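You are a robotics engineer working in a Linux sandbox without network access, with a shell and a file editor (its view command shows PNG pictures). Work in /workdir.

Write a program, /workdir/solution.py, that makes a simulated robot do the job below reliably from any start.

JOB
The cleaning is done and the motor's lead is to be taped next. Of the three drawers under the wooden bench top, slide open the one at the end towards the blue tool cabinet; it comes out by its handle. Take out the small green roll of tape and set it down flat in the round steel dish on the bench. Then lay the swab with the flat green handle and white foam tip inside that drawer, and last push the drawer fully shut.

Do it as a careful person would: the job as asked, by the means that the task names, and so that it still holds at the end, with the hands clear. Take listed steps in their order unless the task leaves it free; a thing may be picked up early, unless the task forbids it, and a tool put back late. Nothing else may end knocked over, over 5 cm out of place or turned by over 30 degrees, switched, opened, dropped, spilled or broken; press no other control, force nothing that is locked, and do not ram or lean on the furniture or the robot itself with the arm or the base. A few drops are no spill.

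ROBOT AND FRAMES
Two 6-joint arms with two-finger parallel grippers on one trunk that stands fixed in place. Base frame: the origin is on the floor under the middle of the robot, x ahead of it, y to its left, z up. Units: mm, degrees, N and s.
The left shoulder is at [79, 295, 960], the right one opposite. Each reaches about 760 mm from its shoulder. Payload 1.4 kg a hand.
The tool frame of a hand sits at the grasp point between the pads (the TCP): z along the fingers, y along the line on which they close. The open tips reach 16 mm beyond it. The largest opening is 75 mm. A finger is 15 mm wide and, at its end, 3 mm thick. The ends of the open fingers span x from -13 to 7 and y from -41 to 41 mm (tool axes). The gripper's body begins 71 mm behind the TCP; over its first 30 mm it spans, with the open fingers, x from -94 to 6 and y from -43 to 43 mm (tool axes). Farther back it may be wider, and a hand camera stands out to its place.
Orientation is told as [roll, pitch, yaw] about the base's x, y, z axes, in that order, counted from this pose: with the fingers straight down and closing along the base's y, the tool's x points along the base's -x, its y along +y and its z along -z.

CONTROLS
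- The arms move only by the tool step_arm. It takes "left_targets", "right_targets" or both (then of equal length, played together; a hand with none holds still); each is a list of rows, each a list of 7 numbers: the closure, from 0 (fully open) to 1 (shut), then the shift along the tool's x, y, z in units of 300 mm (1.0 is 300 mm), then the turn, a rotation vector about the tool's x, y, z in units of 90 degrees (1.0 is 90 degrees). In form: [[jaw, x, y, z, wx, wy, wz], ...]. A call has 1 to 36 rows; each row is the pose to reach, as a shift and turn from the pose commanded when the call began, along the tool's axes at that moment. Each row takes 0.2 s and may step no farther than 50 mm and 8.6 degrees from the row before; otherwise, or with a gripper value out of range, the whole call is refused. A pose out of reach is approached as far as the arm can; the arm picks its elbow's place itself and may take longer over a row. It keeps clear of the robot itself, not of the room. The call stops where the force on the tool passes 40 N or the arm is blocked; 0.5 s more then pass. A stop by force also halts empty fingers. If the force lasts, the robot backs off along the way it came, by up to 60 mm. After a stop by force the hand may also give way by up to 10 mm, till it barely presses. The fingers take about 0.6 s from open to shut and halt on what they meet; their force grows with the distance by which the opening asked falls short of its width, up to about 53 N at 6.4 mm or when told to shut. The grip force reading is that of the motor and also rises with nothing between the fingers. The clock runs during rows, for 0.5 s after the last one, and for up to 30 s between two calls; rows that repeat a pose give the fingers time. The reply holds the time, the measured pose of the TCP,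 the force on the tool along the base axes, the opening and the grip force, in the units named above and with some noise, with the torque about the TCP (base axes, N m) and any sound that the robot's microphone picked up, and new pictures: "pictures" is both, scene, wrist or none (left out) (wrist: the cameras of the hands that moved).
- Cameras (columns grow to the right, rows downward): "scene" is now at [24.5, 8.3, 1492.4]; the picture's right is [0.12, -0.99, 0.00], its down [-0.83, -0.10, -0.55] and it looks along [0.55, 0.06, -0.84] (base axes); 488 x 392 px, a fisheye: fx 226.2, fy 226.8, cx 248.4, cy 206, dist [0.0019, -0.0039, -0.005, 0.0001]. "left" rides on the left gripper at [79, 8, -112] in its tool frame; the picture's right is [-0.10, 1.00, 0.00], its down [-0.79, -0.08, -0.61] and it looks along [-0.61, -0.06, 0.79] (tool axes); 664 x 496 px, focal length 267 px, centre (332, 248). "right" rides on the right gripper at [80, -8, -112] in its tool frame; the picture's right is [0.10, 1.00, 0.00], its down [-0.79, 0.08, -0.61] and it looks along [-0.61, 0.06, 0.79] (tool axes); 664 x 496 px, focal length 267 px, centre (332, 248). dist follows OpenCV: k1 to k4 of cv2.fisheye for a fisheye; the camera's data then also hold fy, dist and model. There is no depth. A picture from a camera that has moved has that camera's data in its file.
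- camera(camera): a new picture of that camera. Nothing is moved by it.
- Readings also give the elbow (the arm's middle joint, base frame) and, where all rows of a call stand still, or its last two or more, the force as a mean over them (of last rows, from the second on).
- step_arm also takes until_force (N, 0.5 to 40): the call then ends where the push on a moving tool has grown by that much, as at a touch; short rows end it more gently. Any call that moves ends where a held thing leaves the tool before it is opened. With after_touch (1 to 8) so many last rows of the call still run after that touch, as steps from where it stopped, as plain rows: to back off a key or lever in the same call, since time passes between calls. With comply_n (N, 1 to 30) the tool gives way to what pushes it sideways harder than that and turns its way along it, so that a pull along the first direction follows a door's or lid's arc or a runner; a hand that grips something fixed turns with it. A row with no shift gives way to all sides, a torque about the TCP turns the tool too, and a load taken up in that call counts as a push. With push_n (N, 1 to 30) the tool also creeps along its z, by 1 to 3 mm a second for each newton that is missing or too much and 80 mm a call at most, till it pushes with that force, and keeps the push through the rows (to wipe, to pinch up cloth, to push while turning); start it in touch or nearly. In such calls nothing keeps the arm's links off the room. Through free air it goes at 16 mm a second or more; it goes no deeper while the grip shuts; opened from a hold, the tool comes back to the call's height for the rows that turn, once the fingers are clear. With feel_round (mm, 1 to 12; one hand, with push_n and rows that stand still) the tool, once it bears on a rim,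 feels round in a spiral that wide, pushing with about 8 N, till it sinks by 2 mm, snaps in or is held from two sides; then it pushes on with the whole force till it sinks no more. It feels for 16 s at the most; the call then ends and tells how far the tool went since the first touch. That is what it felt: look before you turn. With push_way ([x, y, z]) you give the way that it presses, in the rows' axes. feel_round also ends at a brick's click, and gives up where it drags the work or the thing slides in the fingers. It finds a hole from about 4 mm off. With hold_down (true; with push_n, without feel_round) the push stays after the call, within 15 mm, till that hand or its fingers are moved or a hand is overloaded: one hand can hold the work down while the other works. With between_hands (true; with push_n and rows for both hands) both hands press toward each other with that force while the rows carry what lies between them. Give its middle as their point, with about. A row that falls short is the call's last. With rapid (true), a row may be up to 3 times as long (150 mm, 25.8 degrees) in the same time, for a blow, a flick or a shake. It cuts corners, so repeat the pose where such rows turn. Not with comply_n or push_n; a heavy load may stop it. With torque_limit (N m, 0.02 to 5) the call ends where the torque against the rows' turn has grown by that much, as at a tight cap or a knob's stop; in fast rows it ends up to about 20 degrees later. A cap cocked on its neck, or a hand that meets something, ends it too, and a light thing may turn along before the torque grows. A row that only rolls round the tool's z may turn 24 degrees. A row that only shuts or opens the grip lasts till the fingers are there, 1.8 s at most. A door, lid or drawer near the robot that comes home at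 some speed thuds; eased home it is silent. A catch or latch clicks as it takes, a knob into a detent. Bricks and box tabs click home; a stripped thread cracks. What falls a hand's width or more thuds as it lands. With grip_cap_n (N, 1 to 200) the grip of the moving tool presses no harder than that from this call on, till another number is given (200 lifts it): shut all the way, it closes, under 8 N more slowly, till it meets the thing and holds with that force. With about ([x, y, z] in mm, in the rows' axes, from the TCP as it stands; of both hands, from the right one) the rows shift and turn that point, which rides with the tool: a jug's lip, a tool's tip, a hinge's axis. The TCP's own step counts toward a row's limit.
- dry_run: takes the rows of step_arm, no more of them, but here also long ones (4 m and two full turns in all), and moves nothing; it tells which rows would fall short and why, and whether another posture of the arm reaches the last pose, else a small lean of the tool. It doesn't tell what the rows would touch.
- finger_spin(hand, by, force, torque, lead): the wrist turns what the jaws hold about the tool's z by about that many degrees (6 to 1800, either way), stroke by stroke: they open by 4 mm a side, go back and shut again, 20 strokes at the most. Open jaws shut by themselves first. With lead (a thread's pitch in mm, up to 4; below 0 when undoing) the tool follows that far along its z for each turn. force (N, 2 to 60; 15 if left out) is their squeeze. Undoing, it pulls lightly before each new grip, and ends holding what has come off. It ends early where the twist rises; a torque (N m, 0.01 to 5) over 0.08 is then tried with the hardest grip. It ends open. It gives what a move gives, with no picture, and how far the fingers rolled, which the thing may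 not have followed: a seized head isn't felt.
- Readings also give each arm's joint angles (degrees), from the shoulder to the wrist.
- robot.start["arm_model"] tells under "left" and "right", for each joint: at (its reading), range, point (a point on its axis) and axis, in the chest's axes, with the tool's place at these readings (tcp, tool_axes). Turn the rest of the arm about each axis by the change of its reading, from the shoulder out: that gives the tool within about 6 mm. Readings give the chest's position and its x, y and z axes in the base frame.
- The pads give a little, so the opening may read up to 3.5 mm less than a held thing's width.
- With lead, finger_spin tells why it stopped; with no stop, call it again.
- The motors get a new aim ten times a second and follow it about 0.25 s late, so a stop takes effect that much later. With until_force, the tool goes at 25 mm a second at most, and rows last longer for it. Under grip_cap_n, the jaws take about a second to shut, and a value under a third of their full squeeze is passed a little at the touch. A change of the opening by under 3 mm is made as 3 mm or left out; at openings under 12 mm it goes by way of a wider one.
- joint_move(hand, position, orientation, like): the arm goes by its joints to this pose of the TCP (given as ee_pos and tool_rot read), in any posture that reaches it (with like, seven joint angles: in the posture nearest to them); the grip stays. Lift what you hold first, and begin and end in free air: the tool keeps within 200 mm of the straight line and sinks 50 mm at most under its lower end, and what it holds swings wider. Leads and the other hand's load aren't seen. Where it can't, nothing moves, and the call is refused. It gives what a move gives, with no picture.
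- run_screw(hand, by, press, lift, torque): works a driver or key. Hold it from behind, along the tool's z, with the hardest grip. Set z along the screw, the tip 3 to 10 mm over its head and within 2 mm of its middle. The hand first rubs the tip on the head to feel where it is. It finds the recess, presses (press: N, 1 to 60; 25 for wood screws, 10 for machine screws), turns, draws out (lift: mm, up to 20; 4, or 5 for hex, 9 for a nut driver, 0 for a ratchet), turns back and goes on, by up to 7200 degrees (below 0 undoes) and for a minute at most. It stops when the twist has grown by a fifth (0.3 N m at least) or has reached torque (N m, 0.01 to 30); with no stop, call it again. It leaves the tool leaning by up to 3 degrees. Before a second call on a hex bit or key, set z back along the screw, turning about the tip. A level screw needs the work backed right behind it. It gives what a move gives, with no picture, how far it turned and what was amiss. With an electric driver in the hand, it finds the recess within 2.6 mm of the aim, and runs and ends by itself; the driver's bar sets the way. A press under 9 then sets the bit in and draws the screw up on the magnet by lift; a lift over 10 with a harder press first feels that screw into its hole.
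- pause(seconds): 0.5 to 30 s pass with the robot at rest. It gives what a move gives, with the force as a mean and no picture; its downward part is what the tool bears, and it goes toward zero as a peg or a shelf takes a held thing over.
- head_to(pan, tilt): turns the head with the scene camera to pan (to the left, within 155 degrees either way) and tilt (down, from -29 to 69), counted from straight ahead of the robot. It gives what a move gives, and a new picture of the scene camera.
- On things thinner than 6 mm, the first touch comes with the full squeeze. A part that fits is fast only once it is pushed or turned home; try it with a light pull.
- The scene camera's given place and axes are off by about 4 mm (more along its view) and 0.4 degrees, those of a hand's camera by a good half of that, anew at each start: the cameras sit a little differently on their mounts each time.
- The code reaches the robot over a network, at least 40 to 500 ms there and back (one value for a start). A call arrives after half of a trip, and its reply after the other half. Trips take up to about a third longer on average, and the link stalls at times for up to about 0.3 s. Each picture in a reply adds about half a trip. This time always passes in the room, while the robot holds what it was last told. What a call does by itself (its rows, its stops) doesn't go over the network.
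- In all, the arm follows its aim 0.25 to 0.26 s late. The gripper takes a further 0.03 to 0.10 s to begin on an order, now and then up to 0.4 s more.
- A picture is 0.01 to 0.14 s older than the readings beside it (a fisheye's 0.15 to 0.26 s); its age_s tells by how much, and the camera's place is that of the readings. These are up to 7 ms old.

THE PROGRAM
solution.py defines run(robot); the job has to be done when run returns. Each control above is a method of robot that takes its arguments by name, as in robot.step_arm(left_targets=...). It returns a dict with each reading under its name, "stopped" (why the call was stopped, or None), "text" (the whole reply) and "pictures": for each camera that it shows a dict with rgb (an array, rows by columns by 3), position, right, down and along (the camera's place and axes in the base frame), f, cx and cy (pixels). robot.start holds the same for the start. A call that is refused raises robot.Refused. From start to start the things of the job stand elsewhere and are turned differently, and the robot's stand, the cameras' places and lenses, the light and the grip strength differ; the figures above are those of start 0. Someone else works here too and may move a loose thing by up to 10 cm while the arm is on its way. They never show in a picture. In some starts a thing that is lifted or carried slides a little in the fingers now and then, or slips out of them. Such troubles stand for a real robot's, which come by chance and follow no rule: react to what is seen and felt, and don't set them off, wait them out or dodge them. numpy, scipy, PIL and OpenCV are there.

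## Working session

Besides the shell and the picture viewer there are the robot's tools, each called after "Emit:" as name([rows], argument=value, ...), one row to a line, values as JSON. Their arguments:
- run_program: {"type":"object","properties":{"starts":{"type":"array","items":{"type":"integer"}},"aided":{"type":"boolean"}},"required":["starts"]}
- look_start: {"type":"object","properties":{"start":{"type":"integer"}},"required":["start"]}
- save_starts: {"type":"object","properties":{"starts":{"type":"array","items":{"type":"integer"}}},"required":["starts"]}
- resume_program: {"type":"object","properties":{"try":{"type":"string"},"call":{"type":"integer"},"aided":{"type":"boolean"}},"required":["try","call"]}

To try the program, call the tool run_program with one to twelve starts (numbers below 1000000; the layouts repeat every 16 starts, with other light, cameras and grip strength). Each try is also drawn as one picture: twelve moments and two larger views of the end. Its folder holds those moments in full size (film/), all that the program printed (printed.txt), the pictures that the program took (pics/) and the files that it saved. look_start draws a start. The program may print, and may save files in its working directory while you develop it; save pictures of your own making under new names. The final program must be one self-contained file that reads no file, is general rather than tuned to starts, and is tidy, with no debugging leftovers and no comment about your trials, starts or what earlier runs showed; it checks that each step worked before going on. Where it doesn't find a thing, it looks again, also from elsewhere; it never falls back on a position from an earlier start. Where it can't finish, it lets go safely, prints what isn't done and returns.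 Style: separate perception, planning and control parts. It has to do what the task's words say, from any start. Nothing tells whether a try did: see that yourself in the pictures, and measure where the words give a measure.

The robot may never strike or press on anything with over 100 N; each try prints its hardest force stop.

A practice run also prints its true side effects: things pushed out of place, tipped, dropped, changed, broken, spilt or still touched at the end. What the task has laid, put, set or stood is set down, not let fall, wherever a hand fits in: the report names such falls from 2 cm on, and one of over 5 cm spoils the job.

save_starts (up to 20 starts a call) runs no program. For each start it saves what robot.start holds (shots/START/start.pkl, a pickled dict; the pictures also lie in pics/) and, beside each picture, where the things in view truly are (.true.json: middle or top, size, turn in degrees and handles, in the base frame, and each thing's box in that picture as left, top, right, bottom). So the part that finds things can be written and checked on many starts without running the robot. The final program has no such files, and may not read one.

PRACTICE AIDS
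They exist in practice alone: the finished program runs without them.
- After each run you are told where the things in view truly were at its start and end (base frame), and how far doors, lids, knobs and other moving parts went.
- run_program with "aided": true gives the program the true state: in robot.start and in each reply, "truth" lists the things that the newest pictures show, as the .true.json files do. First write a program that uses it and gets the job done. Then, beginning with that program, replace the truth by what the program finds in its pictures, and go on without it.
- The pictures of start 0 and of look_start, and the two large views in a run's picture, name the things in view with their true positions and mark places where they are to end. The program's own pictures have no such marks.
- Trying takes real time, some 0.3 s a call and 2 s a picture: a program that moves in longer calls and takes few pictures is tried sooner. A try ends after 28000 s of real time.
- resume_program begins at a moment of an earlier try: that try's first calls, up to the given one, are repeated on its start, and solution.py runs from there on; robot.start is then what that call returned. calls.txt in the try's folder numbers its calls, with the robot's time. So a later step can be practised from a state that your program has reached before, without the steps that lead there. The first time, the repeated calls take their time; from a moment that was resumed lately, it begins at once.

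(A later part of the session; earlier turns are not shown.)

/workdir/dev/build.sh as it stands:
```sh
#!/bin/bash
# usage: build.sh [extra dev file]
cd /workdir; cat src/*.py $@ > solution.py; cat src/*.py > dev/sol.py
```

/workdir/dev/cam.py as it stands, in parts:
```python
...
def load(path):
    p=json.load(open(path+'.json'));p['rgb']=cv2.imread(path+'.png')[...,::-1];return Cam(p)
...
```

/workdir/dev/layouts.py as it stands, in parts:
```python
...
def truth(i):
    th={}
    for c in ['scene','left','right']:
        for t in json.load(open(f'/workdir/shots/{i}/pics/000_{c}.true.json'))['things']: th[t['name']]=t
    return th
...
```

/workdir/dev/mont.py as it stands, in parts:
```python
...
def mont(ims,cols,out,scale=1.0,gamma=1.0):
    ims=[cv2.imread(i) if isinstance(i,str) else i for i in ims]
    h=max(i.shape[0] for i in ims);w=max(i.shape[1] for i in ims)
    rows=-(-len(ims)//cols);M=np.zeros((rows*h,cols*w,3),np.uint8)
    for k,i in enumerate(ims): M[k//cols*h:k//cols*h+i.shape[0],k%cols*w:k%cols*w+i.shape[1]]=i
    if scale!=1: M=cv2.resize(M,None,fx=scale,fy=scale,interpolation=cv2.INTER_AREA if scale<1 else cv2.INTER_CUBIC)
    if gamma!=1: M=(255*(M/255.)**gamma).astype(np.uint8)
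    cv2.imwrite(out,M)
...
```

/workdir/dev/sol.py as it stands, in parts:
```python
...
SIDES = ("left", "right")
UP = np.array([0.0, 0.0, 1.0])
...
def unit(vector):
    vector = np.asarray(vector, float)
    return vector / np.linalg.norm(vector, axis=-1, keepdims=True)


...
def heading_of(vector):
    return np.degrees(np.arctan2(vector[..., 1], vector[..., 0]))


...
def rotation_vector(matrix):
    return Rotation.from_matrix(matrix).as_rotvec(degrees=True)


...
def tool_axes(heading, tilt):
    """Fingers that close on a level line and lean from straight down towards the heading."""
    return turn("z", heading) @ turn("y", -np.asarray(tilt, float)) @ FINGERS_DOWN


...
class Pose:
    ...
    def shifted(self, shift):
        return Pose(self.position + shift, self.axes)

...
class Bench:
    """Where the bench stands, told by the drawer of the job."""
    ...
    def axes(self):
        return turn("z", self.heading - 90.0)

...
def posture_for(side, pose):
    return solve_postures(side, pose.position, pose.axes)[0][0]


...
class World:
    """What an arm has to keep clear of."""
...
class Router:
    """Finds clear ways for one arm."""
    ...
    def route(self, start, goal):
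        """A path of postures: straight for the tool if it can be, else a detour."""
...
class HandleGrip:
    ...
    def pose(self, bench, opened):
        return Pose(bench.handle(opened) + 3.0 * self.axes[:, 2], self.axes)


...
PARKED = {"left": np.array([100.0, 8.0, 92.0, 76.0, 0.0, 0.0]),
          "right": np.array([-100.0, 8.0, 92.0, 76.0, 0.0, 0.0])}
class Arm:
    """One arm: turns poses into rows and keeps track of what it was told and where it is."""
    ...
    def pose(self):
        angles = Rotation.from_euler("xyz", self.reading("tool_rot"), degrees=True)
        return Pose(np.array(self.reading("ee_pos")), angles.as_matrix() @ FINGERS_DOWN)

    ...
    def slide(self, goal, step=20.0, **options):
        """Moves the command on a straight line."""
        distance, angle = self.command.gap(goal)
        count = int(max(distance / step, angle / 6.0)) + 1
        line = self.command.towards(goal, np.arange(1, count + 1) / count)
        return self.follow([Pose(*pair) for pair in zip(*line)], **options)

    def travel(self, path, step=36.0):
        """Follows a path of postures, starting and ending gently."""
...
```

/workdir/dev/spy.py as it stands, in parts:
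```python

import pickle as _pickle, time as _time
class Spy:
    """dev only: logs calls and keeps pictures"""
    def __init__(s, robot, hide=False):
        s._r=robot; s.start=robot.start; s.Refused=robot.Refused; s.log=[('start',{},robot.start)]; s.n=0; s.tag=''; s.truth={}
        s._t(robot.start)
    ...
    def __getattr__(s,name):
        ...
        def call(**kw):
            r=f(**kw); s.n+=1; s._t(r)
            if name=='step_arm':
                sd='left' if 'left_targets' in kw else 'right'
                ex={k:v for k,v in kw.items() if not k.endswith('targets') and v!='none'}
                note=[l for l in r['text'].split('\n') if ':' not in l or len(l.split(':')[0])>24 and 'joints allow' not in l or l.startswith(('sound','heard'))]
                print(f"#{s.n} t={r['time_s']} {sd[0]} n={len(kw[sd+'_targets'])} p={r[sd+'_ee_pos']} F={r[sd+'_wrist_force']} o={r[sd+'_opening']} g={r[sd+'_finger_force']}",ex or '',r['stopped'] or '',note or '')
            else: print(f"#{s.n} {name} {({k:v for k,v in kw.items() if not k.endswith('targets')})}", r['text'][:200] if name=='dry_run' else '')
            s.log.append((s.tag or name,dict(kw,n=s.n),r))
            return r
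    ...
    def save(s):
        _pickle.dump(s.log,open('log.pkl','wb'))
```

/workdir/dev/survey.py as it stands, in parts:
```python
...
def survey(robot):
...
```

Emit:
run_program(starts=[16,17,22,23], aided=true)

```text
start 16: the program ran to its end; ended at 84 s after 36 calls; force stops 0; side effects: none; picture: runs/005_start16/film.png
truly, at the start (base frame, mm): right bench drawer middle [750.0, 254.0, 691.0], slid to 0.0 (shut 0.0, open 330.0); steel parts dish middle [691.0, 347.0, 813.0], turned 125.0 degrees; foam swab middle [439.0, 443.0, 806.0], turned -30.0 degrees
truly, at the end (base frame, mm): right bench drawer middle [549.0, 53.0, 691.0], slid to 284.0 (shut 0.0, open 330.0); insulating tape middle [547.0, -27.0, 677.0], turned 72.0 degrees; steel parts dish middle [691.0, 347.0, 813.0], turned 125.0 degrees; foam swab middle [439.0, 443.0, 806.0], turned -30.0 degrees; right bench drawer inside top [571.0, 75.0, 667.0], turned -45.0 degrees; middle bench drawer middle [452.0, 551.0, 691.0], slid to 0.0 (shut 0.0, open 330.0); star screwdriver middle [566.0, 615.0, 813.0], turned 45.0 degrees; felt oiler middle [767.0, 404.0, 807.0], turned -42.0 degrees; tape measure middle [563.0, 167.0, 701.0], turned -15.0 degrees; masking tape middle [443.0, 89.0, 680.0], turned -45.0 degrees; sponge middle [378.0, 873.0, 816.0]
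truly, parts that move: right bench drawer slides from 0 (shut) to 330 (open) mm: 0 at the start, 0 to 284 on the way, 284 at the end; left bench drawer slides from 0 (shut) to 330 (open) mm: 0 at the start, 0 to 0 on the way, 0 at the end; middle bench drawer slides from 0 (shut) to 330 (open) mm: 0 at the start, 0 to 0 on the way, 0 at the end; motor pulley turns from 0 (shut) to 360 (open) degrees: -0 at the start, -0 to -0 on the way, -0 at the end
0, 806.0], 'size': [125.0, 20.0, 14.0], 'yaw': -30.0, 'tilt': 1, 'foot_top_z': [798.0, 815.0]}, 'left bench drawer': {'name': 'left bench drawer', 'centre': [154.0, 849.0, 691.0], 'handles': [[22.0, 716.0, 705.0]], 'moves': 'slides', 'axis': [-0.71, -0.71, 0.0], 'now': 0.0, 'shut_open': [0.0, 330.0]}, 'felt oiler': {'name': 'felt oiler', 'centre': [767.0, 404.0, 807.0], 'size': [140.0, 14.0, 14.0], 'yaw': -42.0, 'tilt': 0, 'foot_top_z': [800.0, 814.0]}, 'middle bench drawer': {'name': 'middle bench drawer', 'centre': [452.0, 551.0, 691.0], 'handles': [[319.0, 419.0, 705.0]], 'moves': 'slides', 'axis': [-0.71, -0.71, 0.0], 'now': 0.0, 'shut_open': [0.0, 330.0]}, 'right bench drawer inside': {'name': 'right bench drawer inside', 'top': [571.0, 75.0, 667.0], 'size': [390.0, 300.0], 'yaw': -45.0}, 'sponge': {'name': 'sponge', 'centre': [378.0, 873.0, 816.0], 'corners': [[432.0, 868.0, 803.0], [363.0, 925.0, 803.0], [324.0, 879.0, 817.0], [393.0, 822.0, 829.0]], 'top_z': 832.0}, 'star screwdriver': {'name': 'star screwdriver', 'centre': [566.0, 615.0, 813.0], 'size': [27.0, 27.0, 168.0], 'yaw': 45.0, 'tilt': 90, 'foot_top_z': [800.0, 827.0]}, 'insulating tape': {'name': 'insulating tape', 'centre': [547.0, -27.0, 677.0], 'size': [62.0, 62.0, 19.0], 'yaw': 72.0, 'tilt': 0, 'foot_top_z': [668.0, 687.0]}}
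#21 t=60.2 r n=35 p=[536.3, -33.4, 772.1] F=[0.2, 0.9, 2.4] o=74.9 g=0.1   
#22 t=61.0 r n=1 p=[532.7, -35.0, 763.2] F=[2.3, 0.1, 2.0] o=74.9 g=0.1   
#23 camera {'camera': 'right'} 
VIEW insulating tape right 20.0
#24 t=69.5 r n=35 p=[12.4, -579.9, 994.0] F=[-0.5, -2.9, 1.0] o=74.9 g=0.1   
#25 t=74.5 l n=22 p=[661.8, 347.6, 899.5] F=[-11.1, -1.3, -0.2] o=74.9 g=0.1   
#26 t=75.3 l n=1 p=[663.4, 344.8, 897.3] F=[2.6, 0.2, 2.0] o=74.9 g=0.0   
#27 t=76.1 l n=1 p=[661.4, 344.6, 888.1] F=[-5.1, 0.1, 0.9] o=74.9 g=0.1   
#28 t=76.9 l n=1 p=[660.8, 344.7, 887.7] F=[-7.6, -0.5, -0.1] o=74.9 g=0.1   
#29 t=77.8 l n=1 p=[663.2, 344.8, 895.4] F=[-1.7, 0.8, -0.4] o=74.9 g=0.1   
#30 camera {'camera': 'left'} 
VIEW steel parts dish left 40.0
#31 t=81.0 l n=10 p=[441.7, 439.9, 892.5] F=[7.8, 2.0, -0.7] o=74.9 g=0.1   
#32 t=81.8 l n=1 p=[437.8, 442.6, 894.6] F=[1.7, 0.4, -2.5] o=74.9 g=0.1   
#33 t=82.6 l n=1 p=[437.0, 442.2, 895.4] F=[-0.8, -1.4, -2.2] o=74.9 g=0.0   
#34 t=83.4 l n=1 p=[440.0, 443.1, 899.9] F=[-1.9, -1.2, -0.6] o=74.9 g=0.1   
#35 t=84.2 l n=1 p=[440.8, 443.7, 898.6] F=[2.6, 0.6, 0.5] o=74.9 g=0.0   
#36 camera {'camera': 'left'} 
VIEW foam swab left 0.0

start 17: the program ran to its end; ended at 71 s after 37 calls; force stops 0; side effects: none; picture: runs/005_start17/film.png
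truly, at the start (base frame, mm): right bench drawer middle [607.0, 99.0, 691.0], slid to 0.0 (shut 0.0, open 330.0); steel parts dish middle [709.0, 69.0, 813.0], turned -128.0 degrees; foam swab middle [416.0, -4.0, 806.0], turned -179.0 degrees; felt oiler middle [543.0, -133.0, 807.0], turned -132.0 degrees; new belt clip middle [675.0, -273.0, 810.0], turned -135.0 degrees
truly, at the end (base frame, mm): right bench drawer middle [410.0, 296.0, 691.0], slid to 279.2 (shut 0.0, open 330.0); insulating tape middle [346.0, 293.0, 677.0], turned 59.0 degrees; steel parts dish middle [709.0, 69.0, 813.0], turned -128.0 degrees; foam swab middle [416.0, -4.0, 806.0], turned -179.0 degrees; right bench drawer inside top [431.0, 274.0, 667.0], turned -135.0 degrees; felt oiler middle [543.0, -133.0, 807.0], turned -132.0 degrees; duct tape middle [389.0, 176.0, 692.0], turned -135.0 degrees; tape measure middle [523.0, 282.0, 701.0], turned -105.0 degrees; new belt clip middle [675.0, -273.0, 810.0], turned -135.0 degrees; new drive belt middle [754.0, -180.0, 804.0]; masking tape middle [446.0, 403.0, 680.0], turned -135.0 degrees
truly, parts that move: right bench drawer slides from 0 (shut) to 330 (open) mm: 0 at the start, 0 to 279.8 on the way, 279.2 at the end; middle bench drawer slides from 0 (shut) to 330 (open) mm: 0 at the start, 0 to 0 on the way, 0 at the end
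29.0, 705.0]], 'moves': 'slides', 'axis': [-0.71, 0.71, 0.0], 'now': 279.2, 'shut_open': [0.0, 330.0]}, 'steel parts dish': {'name': 'steel parts dish', 'centre': [709.0, 69.0, 813.0], 'size': [112.0, 109.0, 27.0], 'yaw': -128.0, 'tilt': 0, 'foot_top_z': [800.0, 827.0]}, 'foam swab': {'name': 'foam swab', 'centre': [416.0, -4.0, 806.0], 'size': [125.0, 20.0, 14.0], 'yaw': -179.0, 'tilt': 1, 'foot_top_z': [798.0, 815.0]}, 'felt oiler': {'name': 'felt oiler', 'centre': [543.0, -133.0, 807.0], 'size': [140.0, 14.0, 14.0], 'yaw': -132.0, 'tilt': 0, 'foot_top_z': [800.0, 814.0]}, 'new belt clip': {'name': 'new belt clip', 'centre': [675.0, -273.0, 810.0], 'size': [9.0, 16.0, 21.0], 'yaw': -135.0, 'tilt': 0, 'foot_top_z': [800.0, 821.0]}, 'tape measure': {'name': 'tape measure', 'centre': [721.0, 85.0, 701.0], 'size': [72.0, 32.0, 67.0], 'yaw': -105.0, 'tilt': 1, 'foot_top_z': [668.0, 735.0]}, 'middle bench drawer': {'name': 'middle bench drawer', 'centre': [905.0, 396.0, 691.0], 'handles': [[772.0, 529.0, 705.0]], 'moves': 'slides', 'axis': [-0.71, 0.71, 0.0], 'now': 0.0, 'shut_open': [0.0, 330.0]}, 'right bench drawer inside': {'name': 'right bench drawer inside', 'top': [431.0, 274.0, 667.0], 'size': [390.0, 300.0], 'yaw': -135.0}, 'insulating tape': {'name': 'insulating tape', 'centre': [346.0, 293.0, 677.0], 'size': [62.0, 62.0, 19.0], 'yaw': 59.0, 'tilt': 0, 'foot_top_z': [668.0, 687.0]}}
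#23 t=52.1 l n=19 p=[347.7, 292.7, 769.7] F=[0.6, 1.0, 1.8] o=74.9 g=0.0   
#24 t=53.0 l n=1 p=[346.4, 293.0, 767.5] F=[-0.4, 0.0, 2.4] o=74.9 g=0.1   
#25 camera {'camera': 'left'} 
VIEW insulating tape left 0.0
#26 t=58.6 l n=17 p=[677.8, 83.5, 892.6] F=[-15.9, 5.9, -1.5] o=74.9 g=0.1   
#27 t=59.6 l n=1 p=[677.1, 77.0, 892.1] F=[0.5, 0.7, 2.3] o=74.9 g=0.1   
#28 t=60.6 l n=1 p=[672.8, 80.7, 874.3] F=[1.6, -1.6, 0.1] o=74.9 g=0.0   
#29 t=61.6 l n=1 p=[679.2, 79.5, 898.0] F=[-9.6, 3.8, -1.2] o=74.9 g=0.0   
#30 t=62.6 l n=1 p=[674.6, 80.8, 877.7] F=[4.2, -0.8, 1.0] o=74.9 g=0.0   
#31 camera {'camera': 'left'} 
VIEW steel parts dish left 50.0
#32 t=66.3 l n=10 p=[409.9, -2.5, 889.5] F=[8.1, -7.4, 0.8] o=74.9 g=0.1   
#33 t=67.3 l n=1 p=[406.2, -2.1, 892.5] F=[0.0, 0.6, -2.8] o=74.9 g=0.0   
#34 t=68.2 l n=1 p=[409.6, -5.5, 902.9] F=[-3.8, 4.3, -2.3] o=74.9 g=0.1   
#35 t=69.2 l n=1 p=[407.1, -3.7, 891.7] F=[4.9, -4.9, 0.3] o=74.9 g=0.1   
#36 t=70.2 l n=1 p=[408.1, -4.0, 894.9] F=[-2.2, 2.4, -2.0] o=74.9 g=0.2   
#37 camera {'camera': 'left'} 
VIEW foam swab left 10.0

start 22: the program ran to its end; ended at 69 s after 33 calls; force stops 0; side effects: none; picture: runs/005_start22/film.png
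truly, at the start (base frame, mm): right bench drawer middle [501.0, 610.0, 691.0], slid to 0.0 (shut 0.0, open 330.0); steel parts dish middle [206.0, 627.0, 813.0], turned -12.0 degrees; foam swab middle [307.0, 497.0, 806.0], turned 11.0 degrees; star screwdriver middle [116.0, 735.0, 813.0], turned 90.0 degrees; middle bench drawer middle [80.0, 610.0, 691.0], slid to 0.0 (shut 0.0, open 330.0); felt oiler middle [426.0, 728.0, 807.0], turned 3.0 degrees; carriage motor middle [110.0, 955.0, 859.0], turned 0.0 degrees
truly, at the end (base frame, mm): right bench drawer middle [501.0, 330.0, 691.0], slid to 279.5 (shut 0.0, open 330.0); insulating tape middle [534.0, 246.0, 677.0], turned -117.0 degrees; steel parts dish middle [206.0, 627.0, 813.0], turned -12.0 degrees; foam swab middle [307.0, 497.0, 806.0], turned 11.0 degrees; right bench drawer inside top [501.0, 360.0, 667.0], turned 0.0 degrees; tape measure middle [430.0, 420.0, 701.0], turned 30.0 degrees; felt oiler middle [426.0, 728.0, 807.0], turned 3.0 degrees; masking tape middle [400.0, 280.0, 680.0], turned 0.0 degrees; middle bench drawer middle [80.0, 610.0, 691.0], slid to 0.0 (shut 0.0, open 330.0); star screwdriver middle [116.0, 735.0, 813.0], turned 90.0 degrees; duct tape middle [600.0, 400.0, 692.0], turned 0.0 degrees
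truly, parts that move: right bench drawer slides from 0 (shut) to 330 (open) mm: 0 at the start, 0 to 279.5 on the way, 279.5 at the end; middle bench drawer slides from 0 (shut) to 330 (open) mm: 0 at the start, 0 to 0 on the way, 0 at the end; motor pulley turns from 0 (shut) to 360 (open) degrees: -0 at the start, -0 to -0 on the way, -0 at the end
t_top_z': [798.0, 815.0]}, 'star screwdriver': {'name': 'star screwdriver', 'centre': [116.0, 735.0, 813.0], 'size': [27.0, 27.0, 168.0], 'yaw': 90.0, 'tilt': 90, 'foot_top_z': [800.0, 827.0]}, 'middle bench drawer': {'name': 'middle bench drawer', 'centre': [80.0, 610.0, 691.0], 'handles': [[80.0, 422.0, 705.0]], 'moves': 'slides', 'axis': [0.0, -1.0, 0.0], 'now': 0.0, 'shut_open': [0.0, 330.0]}, 'felt oiler': {'name': 'felt oiler', 'centre': [426.0, 728.0, 807.0], 'size': [140.0, 14.0, 14.0], 'yaw': 3.0, 'tilt': 0, 'foot_top_z': [800.0, 814.0]}, 'carriage motor': {'name': 'carriage motor', 'centre': [110.0, 955.0, 859.0], 'size': [88.0, 85.0, 118.0], 'yaw': 0.0, 'tilt': 0, 'foot_top_z': [800.0, 917.0]}, 'sponge': {'name': 'sponge', 'centre': [-200.0, 785.0, 816.0], 'corners': [[-158.0, 819.0, 803.0], [-247.0, 811.0, 803.0], [-242.0, 751.0, 817.0], [-153.0, 759.0, 829.0]], 'top_z': 832.0}, 'motor lead': {'name': 'motor lead', 'centre': [-4.0, 918.0, 803.0], 'corners': [[-8.0, 979.0, 802.0], [-29.0, 815.0, 804.0], [-25.0, 808.0, 805.0], [74.0, 940.0, 812.0]], 'top_z': 812.0}, 'motor lead plug': {'name': 'motor lead plug', 'centre': [-25.0, 799.0, 806.0], 'size': [12.0, 12.0, 18.0], 'yaw': 180.0, 'tilt': 90, 'foot_top_z': [800.0, 812.0]}, 'right bench drawer inside': {'name': 'right bench drawer inside', 'top': [501.0, 360.0, 667.0], 'size': [390.0, 300.0], 'yaw': 0.0}, 'insulating tape': {'name': 'insulating tape', 'centre':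 [534.0, 246.0, 677.0], 'size': [62.0, 62.0, 19.0], 'yaw': -117.0, 'tilt': 0, 'foot_top_z': [668.0, 687.0]}}
#21 t=52.9 l n=23 p=[535.9, 247.7, 770.5] F=[-13.5, 2.8, 0.6] o=74.6 g=0.0   
#22 t=53.7 l n=1 p=[535.0, 246.6, 767.4] F=[2.8, -0.4, 0.5] o=74.6 g=0.0   
#23 camera {'camera': 'left'} 
VIEW insulating tape left 0.0
#24 t=59.6 l n=22 p=[205.1, 626.4, 899.0] F=[3.0, 6.2, 1.0] o=74.6 g=0.0   
#25 t=60.5 l n=1 p=[205.0, 624.5, 900.1] F=[-0.6, -1.1, -2.0] o=74.6 g=0.1   
#26 t=61.4 l n=1 p=[207.0, 629.3, 907.1] F=[-1.4, -2.6, -0.7] o=74.6 g=0.1   
#27 t=62.3 l n=1 p=[207.3, 629.0, 905.0] F=[1.1, 2.9, 0.6] o=74.6 g=0.0   
#28 t=63.1 l n=1 p=[205.1, 625.6, 901.5] F=[3.8, 6.9, 1.4] o=74.6 g=0.2   
#29 camera {'camera': 'left'} 
VIEW steel parts dish left 0.0
#30 t=66.5 l n=10 p=[306.9, 497.1, 892.9] F=[2.0, 1.8, -0.8] o=74.6 g=0.1   
#31 t=67.4 l n=1 p=[306.4, 497.0, 894.3] F=[4.6, 3.0, -1.8] o=74.6 g=0.2   
#32 t=68.3 l n=1 p=[306.4, 496.2, 896.2] F=[1.8, 0.8, -2.5] o=74.6 g=0.2   
#33 camera {'camera': 'left'} 
VIEW foam swab left 0.0

start 23: the program ran to its end; ended at 82 s after 37 calls; force stops 0; side effects: none; picture: runs/005_start23/film.png
truly, at the start (base frame, mm): right bench drawer middle [821.0, 183.0, 691.0], slid to 0.0 (shut 0.0, open 330.0); steel parts dish middle [693.0, 357.0, 813.0], turned 142.0 degrees; foam swab middle [573.0, 418.0, 806.0], turned -123.0 degrees; middle bench drawer middle [523.0, 481.0, 691.0], slid to 0.0 (shut 0.0, open 330.0)
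truly, at the end (base frame, mm): right bench drawer middle [610.0, -28.0, 691.0], slid to 298.1 (shut 0.0, open 330.0); insulating tape middle [634.0, -150.0, 677.0], turned -43.0 degrees; steel parts dish middle [693.0, 357.0, 813.0], turned 142.0 degrees; foam swab middle [573.0, 418.0, 806.0], turned -123.0 degrees; right bench drawer inside top [631.0, -6.0, 667.0], turned -45.0 degrees; star screwdriver middle [637.0, 544.0, 813.0], turned 45.0 degrees; middle bench drawer middle [523.0, 481.0, 691.0], slid to 0.0 (shut 0.0, open 330.0); felt oiler middle [830.0, 341.0, 807.0], turned -42.0 degrees; carriage motor middle [788.0, 704.0, 859.0], turned -45.0 degrees; tape measure middle [623.0, 86.0, 701.0], turned -15.0 degrees; motor lead middle [681.0, 758.0, 803.0]; dusting brush middle [895.0, 583.0, 804.0], turned -37.0 degrees; tension spring middle [825.0, 721.0, 912.0], turned -45.0 degrees; sponge middle [449.0, 803.0, 816.0]
truly, parts that move: right bench drawer slides from 0 (shut) to 330 (open) mm: 0 at the start, 0 to 298.1 on the way, 298.1 at the end; middle bench drawer slides from 0 (shut) to 330 (open) mm: 0 at the start, 0 to 0 on the way, 0 at the end; left bench drawer slides from 0 (shut) to 330 (open) mm: 0 at the start, 0 to 0 on the way, 0 at the end; motor pulley turns from 0 (shut) to 360 (open) degrees: -0 at the start, -0 to -0 on the way, -0 at the end
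{'name': 'right bench drawer', 'centre': [610.0, -27.0, 691.0], 'handles': [[478.0, -160.0, 705.0]], 'moves': 'slides', 'axis': [-0.71, -0.71, 0.0], 'now': 297.7, 'shut_open': [0.0, 330.0]}, 'steel parts dish': {'name': 'steel parts dish', 'centre': [693.0, 357.0, 813.0], 'size': [112.0, 109.0, 27.0], 'yaw': 142.0, 'tilt': 0, 'foot_top_z': [800.0, 827.0]}, 'foam swab': {'name': 'foam swab', 'centre': [573.0, 418.0, 806.0], 'size': [125.0, 20.0, 14.0], 'yaw': -123.0, 'tilt': 1, 'foot_top_z': [798.0, 815.0]}, 'middle bench drawer': {'name': 'middle bench drawer', 'centre': [523.0, 481.0, 691.0], 'handles': [[390.0, 348.0, 705.0]], 'moves': 'slides', 'axis': [-0.71, -0.71, 0.0], 'now': 0.0, 'shut_open': [0.0, 330.0]}, 'left bench drawer': {'name': 'left bench drawer', 'centre': [225.0, 778.0, 691.0], 'handles': [[92.0, 646.0, 705.0]], 'moves': 'slides', 'axis': [-0.71, -0.71, 0.0], 'now': 0.0, 'shut_open': [0.0, 330.0]}, 'felt oiler': {'name': 'felt oiler', 'centre': [830.0, 341.0, 807.0], 'size': [140.0, 14.0, 14.0], 'yaw': -42.0, 'tilt': 0, 'foot_top_z': [800.0, 814.0]}, 'right bench drawer inside': {'name': 'right bench drawer inside', 'top': [632.0, -6.0, 667.0], 'size': [390.0, 300.0], 'yaw': -45.0}, 'insulating tape': {'name': 'insulating tape', 'centre': [634.0, -149.0, 677.0], 'size': [62.0, 62.0, 19.0], 'yaw': -43.0, 'tilt': 0, 'foot_top_z': [668.0, 687.0]}}
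#23 t=58.5 r n=34 p=[616.9, -153.8, 777.7] F=[-3.0, -0.8, 2.4] o=74.8 g=0.1   
#24 t=59.4 r n=1 p=[603.7, -155.8, 746.8] F=[-4.2, -0.8, 1.5] o=74.8 g=0.0   
#25 t=60.2 r n=1 p=[616.7, -153.8, 764.0] F=[-12.8, -2.1, 2.8] o=74.8 g=0.2   
#26 t=61.0 r n=1 p=[611.6, -153.8, 757.7] F=[8.3, 2.5, -0.7] o=74.8 g=0.1   
#27 t=61.8 r n=1 p=[611.5, -155.0, 757.5] F=[2.1, 0.5, -0.9] o=74.8 g=0.1   
#28 camera {'camera': 'right'} 
VIEW insulating tape right 30.0
#29 t=69.9 r n=34 p=[11.9, -579.8, 993.7] F=[-0.1, -5.6, 2.5] o=74.8 g=0.0   
#30 t=74.9 l n=22 p=[664.4, 356.3, 897.9] F=[-15.5, -1.1, -1.0] o=75.0 g=0.0   
#31 t=75.7 l n=1 p=[665.7, 354.0, 896.2] F=[2.4, 0.7, 2.0] o=75.0 g=0.1   
#32 t=76.6 l n=1 p=[662.2, 354.1, 886.2] F=[3.4, 0.5, 0.2] o=75.0 g=0.0   
#33 t=77.4 l n=1 p=[664.2, 354.1, 893.7] F=[-6.3, 0.7, -0.5] o=75.0 g=0.0   
#34 camera {'camera': 'left'} 
VIEW steel parts dish left 40.0
#35 t=80.6 l n=10 p=[565.5, 401.1, 897.0] F=[-6.9, -1.2, -2.0] o=75.0 g=0.1   
#36 t=81.5 l n=1 p=[565.3, 405.6, 893.9] F=[2.5, -0.3, 1.5] o=75.0 g=0.0   
#37 camera {'camera': 'left'} 
VIEW foam swab left 20.0
```

```bash
cd /workdir; cat > dev/logs.py <<'EOF'
import pickle,glob,sys,numpy as np,cv2
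def log(path): return pickle.load(open(path+'/log.pkl','rb'))
def pics(L,tag):
    return [(p,r,c) for t,kw,r in L if t==tag for c,p in r.get('pictures',{}).items()]
def bgr(p): return np.ascontiguousarray(p['rgb'][...,::-1])
EOF
python3 -c "
import sys;sys.path.insert(0,'dev')
from logs import *;from mont import mont
ims=[]
for s in (16,17,22,23):
    L=log(f'runs/005_start{s}')
    for t in ('handle_pre','view insulating tape','view steel parts dish','view foam swab'): ims.append(bgr(pics(L,t)[0][0]))
mont(ims,4,'v.png',0.62,0.8)
"
```

```text
(no output)
```

View /workdir/v.png

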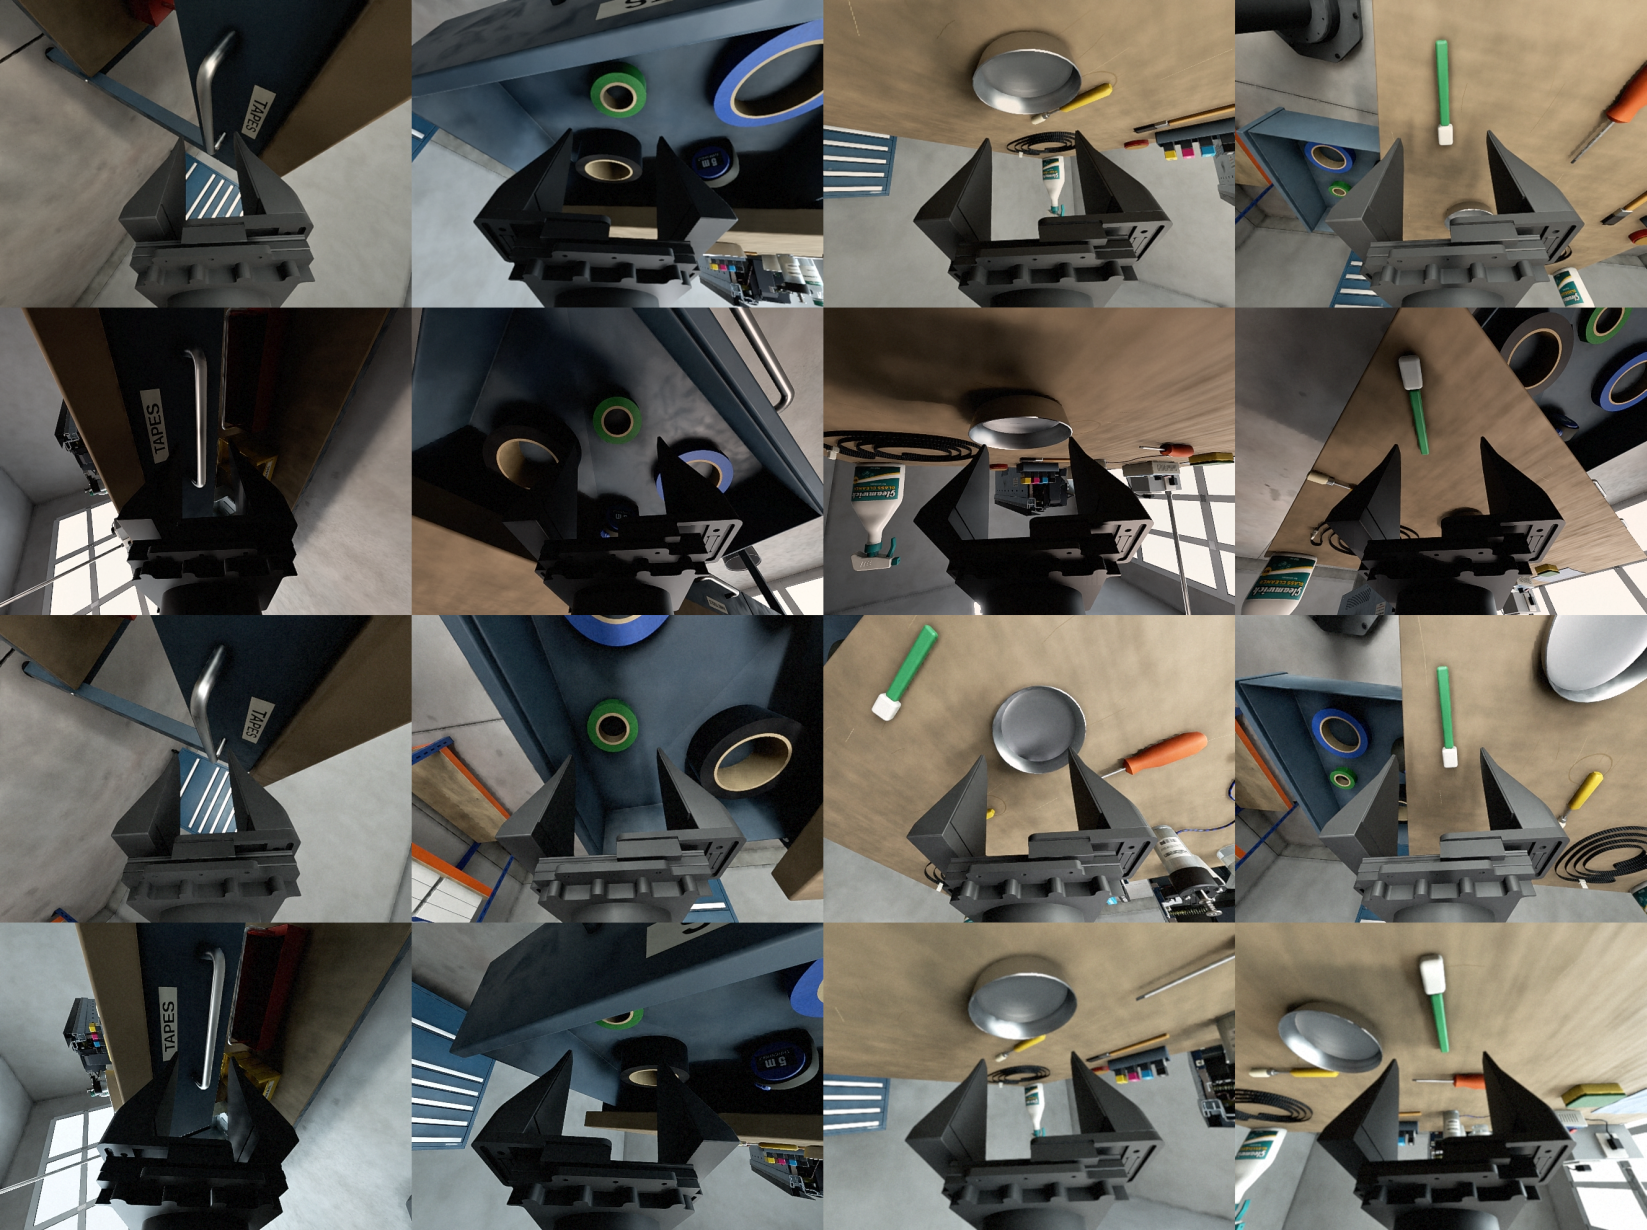

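```bash
cd /workdir; python3 - <<'EOF'
s=open('dev/spy.py').read()
s=s.replace("import pickle as _pickle, time as _time\n","import pickle as _pickle, time as _time\n_dbg=open('dbg.txt','w')\ndef dbg(*a):\n    print(*a,file=_dbg,flush=True)\n").replace('print(f"#','dbg(f"#')
s=s.replace("""            else: dbg(f"#{s.n} {name}""","""            elif name=='pause': dbg(f"#{s.n} pause t={r['time_s']}",r['left_ee_pos'],r['left_wrist_force'],r['right_ee_pos'],r['right_wrist_force'])
            else: dbg(f"#{s.n} {name}""")
open('dev/spy.py','w').write(s)
s=open('dev/survey.py').read().replace('print(','dbg(')
open('dev/survey.py','w').write(s)
EOF
cat > dev/x1.py <<'EOF'

def run(robot):
    robot=Spy(robot)
    try: exp(robot)
    finally: robot.save()
def exp(robot):
    np.set_printoptions(precision=1,suppress=True)
    arms={s:Arm(robot,s) for s in SIDES}
    d=robot.truth['right bench drawer'];h=np.array(d['handles'][0]);a=unit(d['axis']);h[2]=0
    bench=Bench(h,float(heading_of(-a)))
    def world(): return World({s:arms[s].posture for s in SIDES},bench,0)
    def go(side,P):
        q=P if isinstance(P,np.ndarray) else posture_for(side,P)
        A=arms[side];p=Router(world(),side).route(A.posture,q);A.travel(p)
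    go('right',PARKED['right'])
    A=arms['left']
    def rep(t):
        dbg('   ',t,'cmd',A.command.position,'err',A.pose.position-A.command.position,rotation_vector(A.pose.axes@A.command.axes.T))
    def wait(n=1):
        for _ in range(n): A.reply=robot.pause(seconds=0.5);rep('wait')
    for P in (Pose(np.array([430,330,880.]),tool_axes(0,0)),Pose(np.array([715,200,880.]),tool_axes(-9,48))):
        go('left',P);rep('arrive');wait(3)
        for d in ([0,0,-2],[0,0,-2],[0,0,-2],[0,0,-5],[0,0,2],[0,0,2],[0,0,2],[0,0,5],[0,3,0],[0,3,0],[0,-3,0],[0,-3,0],[-3,0,0],[-3,0,0]):
            A.slide(A.command.shifted(np.array(d)));rep(d);wait(1)
    for P in (Pose(np.array([540,330,850.]),tool_axes(0,0)),Pose(np.array([690,220,850.]),tool_axes(-9,45)),Pose(np.array([620,370,880.]),tool_axes(7,70)),
              ):
        dbg('TOUCH',P.position,P.axes[:,2]);go('left',P);wait(1)
        for k in range(9):
            A.slide(A.command.shifted(-UP*(20 if k==0 else 5)),step=5);rep('down')
        A.slide(A.command.shifted(UP*60));wait(1)
        A.slide(A.command.shifted(-UP*70),step=4,until_force=8);rep('until');wait(1)
        A.slide(A.command.shifted(UP*60))
    go('left',Pose(np.array([380,130,1000.]),tool_axes(-90,0)))
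    go('right',Pose(np.array([420,-130,960.]),tool_axes(60,55)))
    robot.tag='side';robot.camera(camera='right')
    go('left',Pose(np.array([420,110,960.]),tool_axes(0,0)))
    robot.camera(camera='right')
EOF
dev/build.sh dev/spy.py dev/x1.py
```

```text
(no output)
```

Emit:
run_program(starts=[3], aided=true)

```text
start 3: the program ran to its end; ended at 140 s after 119 calls; force stops 5, the hardest at 40 N; side effects: none; picture: runs/006_start3/film.png
truly, at the start (base frame, mm): right bench drawer middle [715.0, 147.0, 691.0], slid to 0.0 (shut 0.0, open 330.0); steel parts dish middle [651.0, 396.0, 813.0], turned -54.0 degrees; foam swab middle [430.0, 235.0, 806.0], turned 114.0 degrees; star screwdriver middle [531.0, 509.0, 813.0], turned 45.0 degrees; middle bench drawer middle [417.0, 445.0, 691.0], slid to 0.0 (shut 0.0, open 330.0); sponge middle [343.0, 767.0, 816.0]; left bench drawer middle [119.0, 743.0, 691.0], slid to 0.0 (shut 0.0, open 330.0); motor lead middle [576.0, 723.0, 803.0]
truly, at the end (base frame, mm): right bench drawer middle [715.0, 147.0, 691.0], slid to 0.0 (shut 0.0, open 330.0); steel parts dish middle [651.0, 396.0, 813.0], turned -54.0 degrees; foam swab middle [430.0, 235.0, 806.0], turned 114.0 degrees; felt oiler middle [790.0, 239.0, 807.0], turned -42.0 degrees; middle bench drawer middle [417.0, 445.0, 691.0], slid to 0.0 (shut 0.0, open 330.0)
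truly, parts that move: right bench drawer slides from 0 (shut) to 330 (open) mm: 0 at the start, 0 to 0 on the way, 0 at the end; middle bench drawer slides from 0 (shut) to 330 (open) mm: 0 at the start, 0 to 0 on the way, 0 at the end; left bench drawer slides from 0 (shut) to 330 (open) mm: 0 at the start, 0 to 0 on the way, 0 at the end
```

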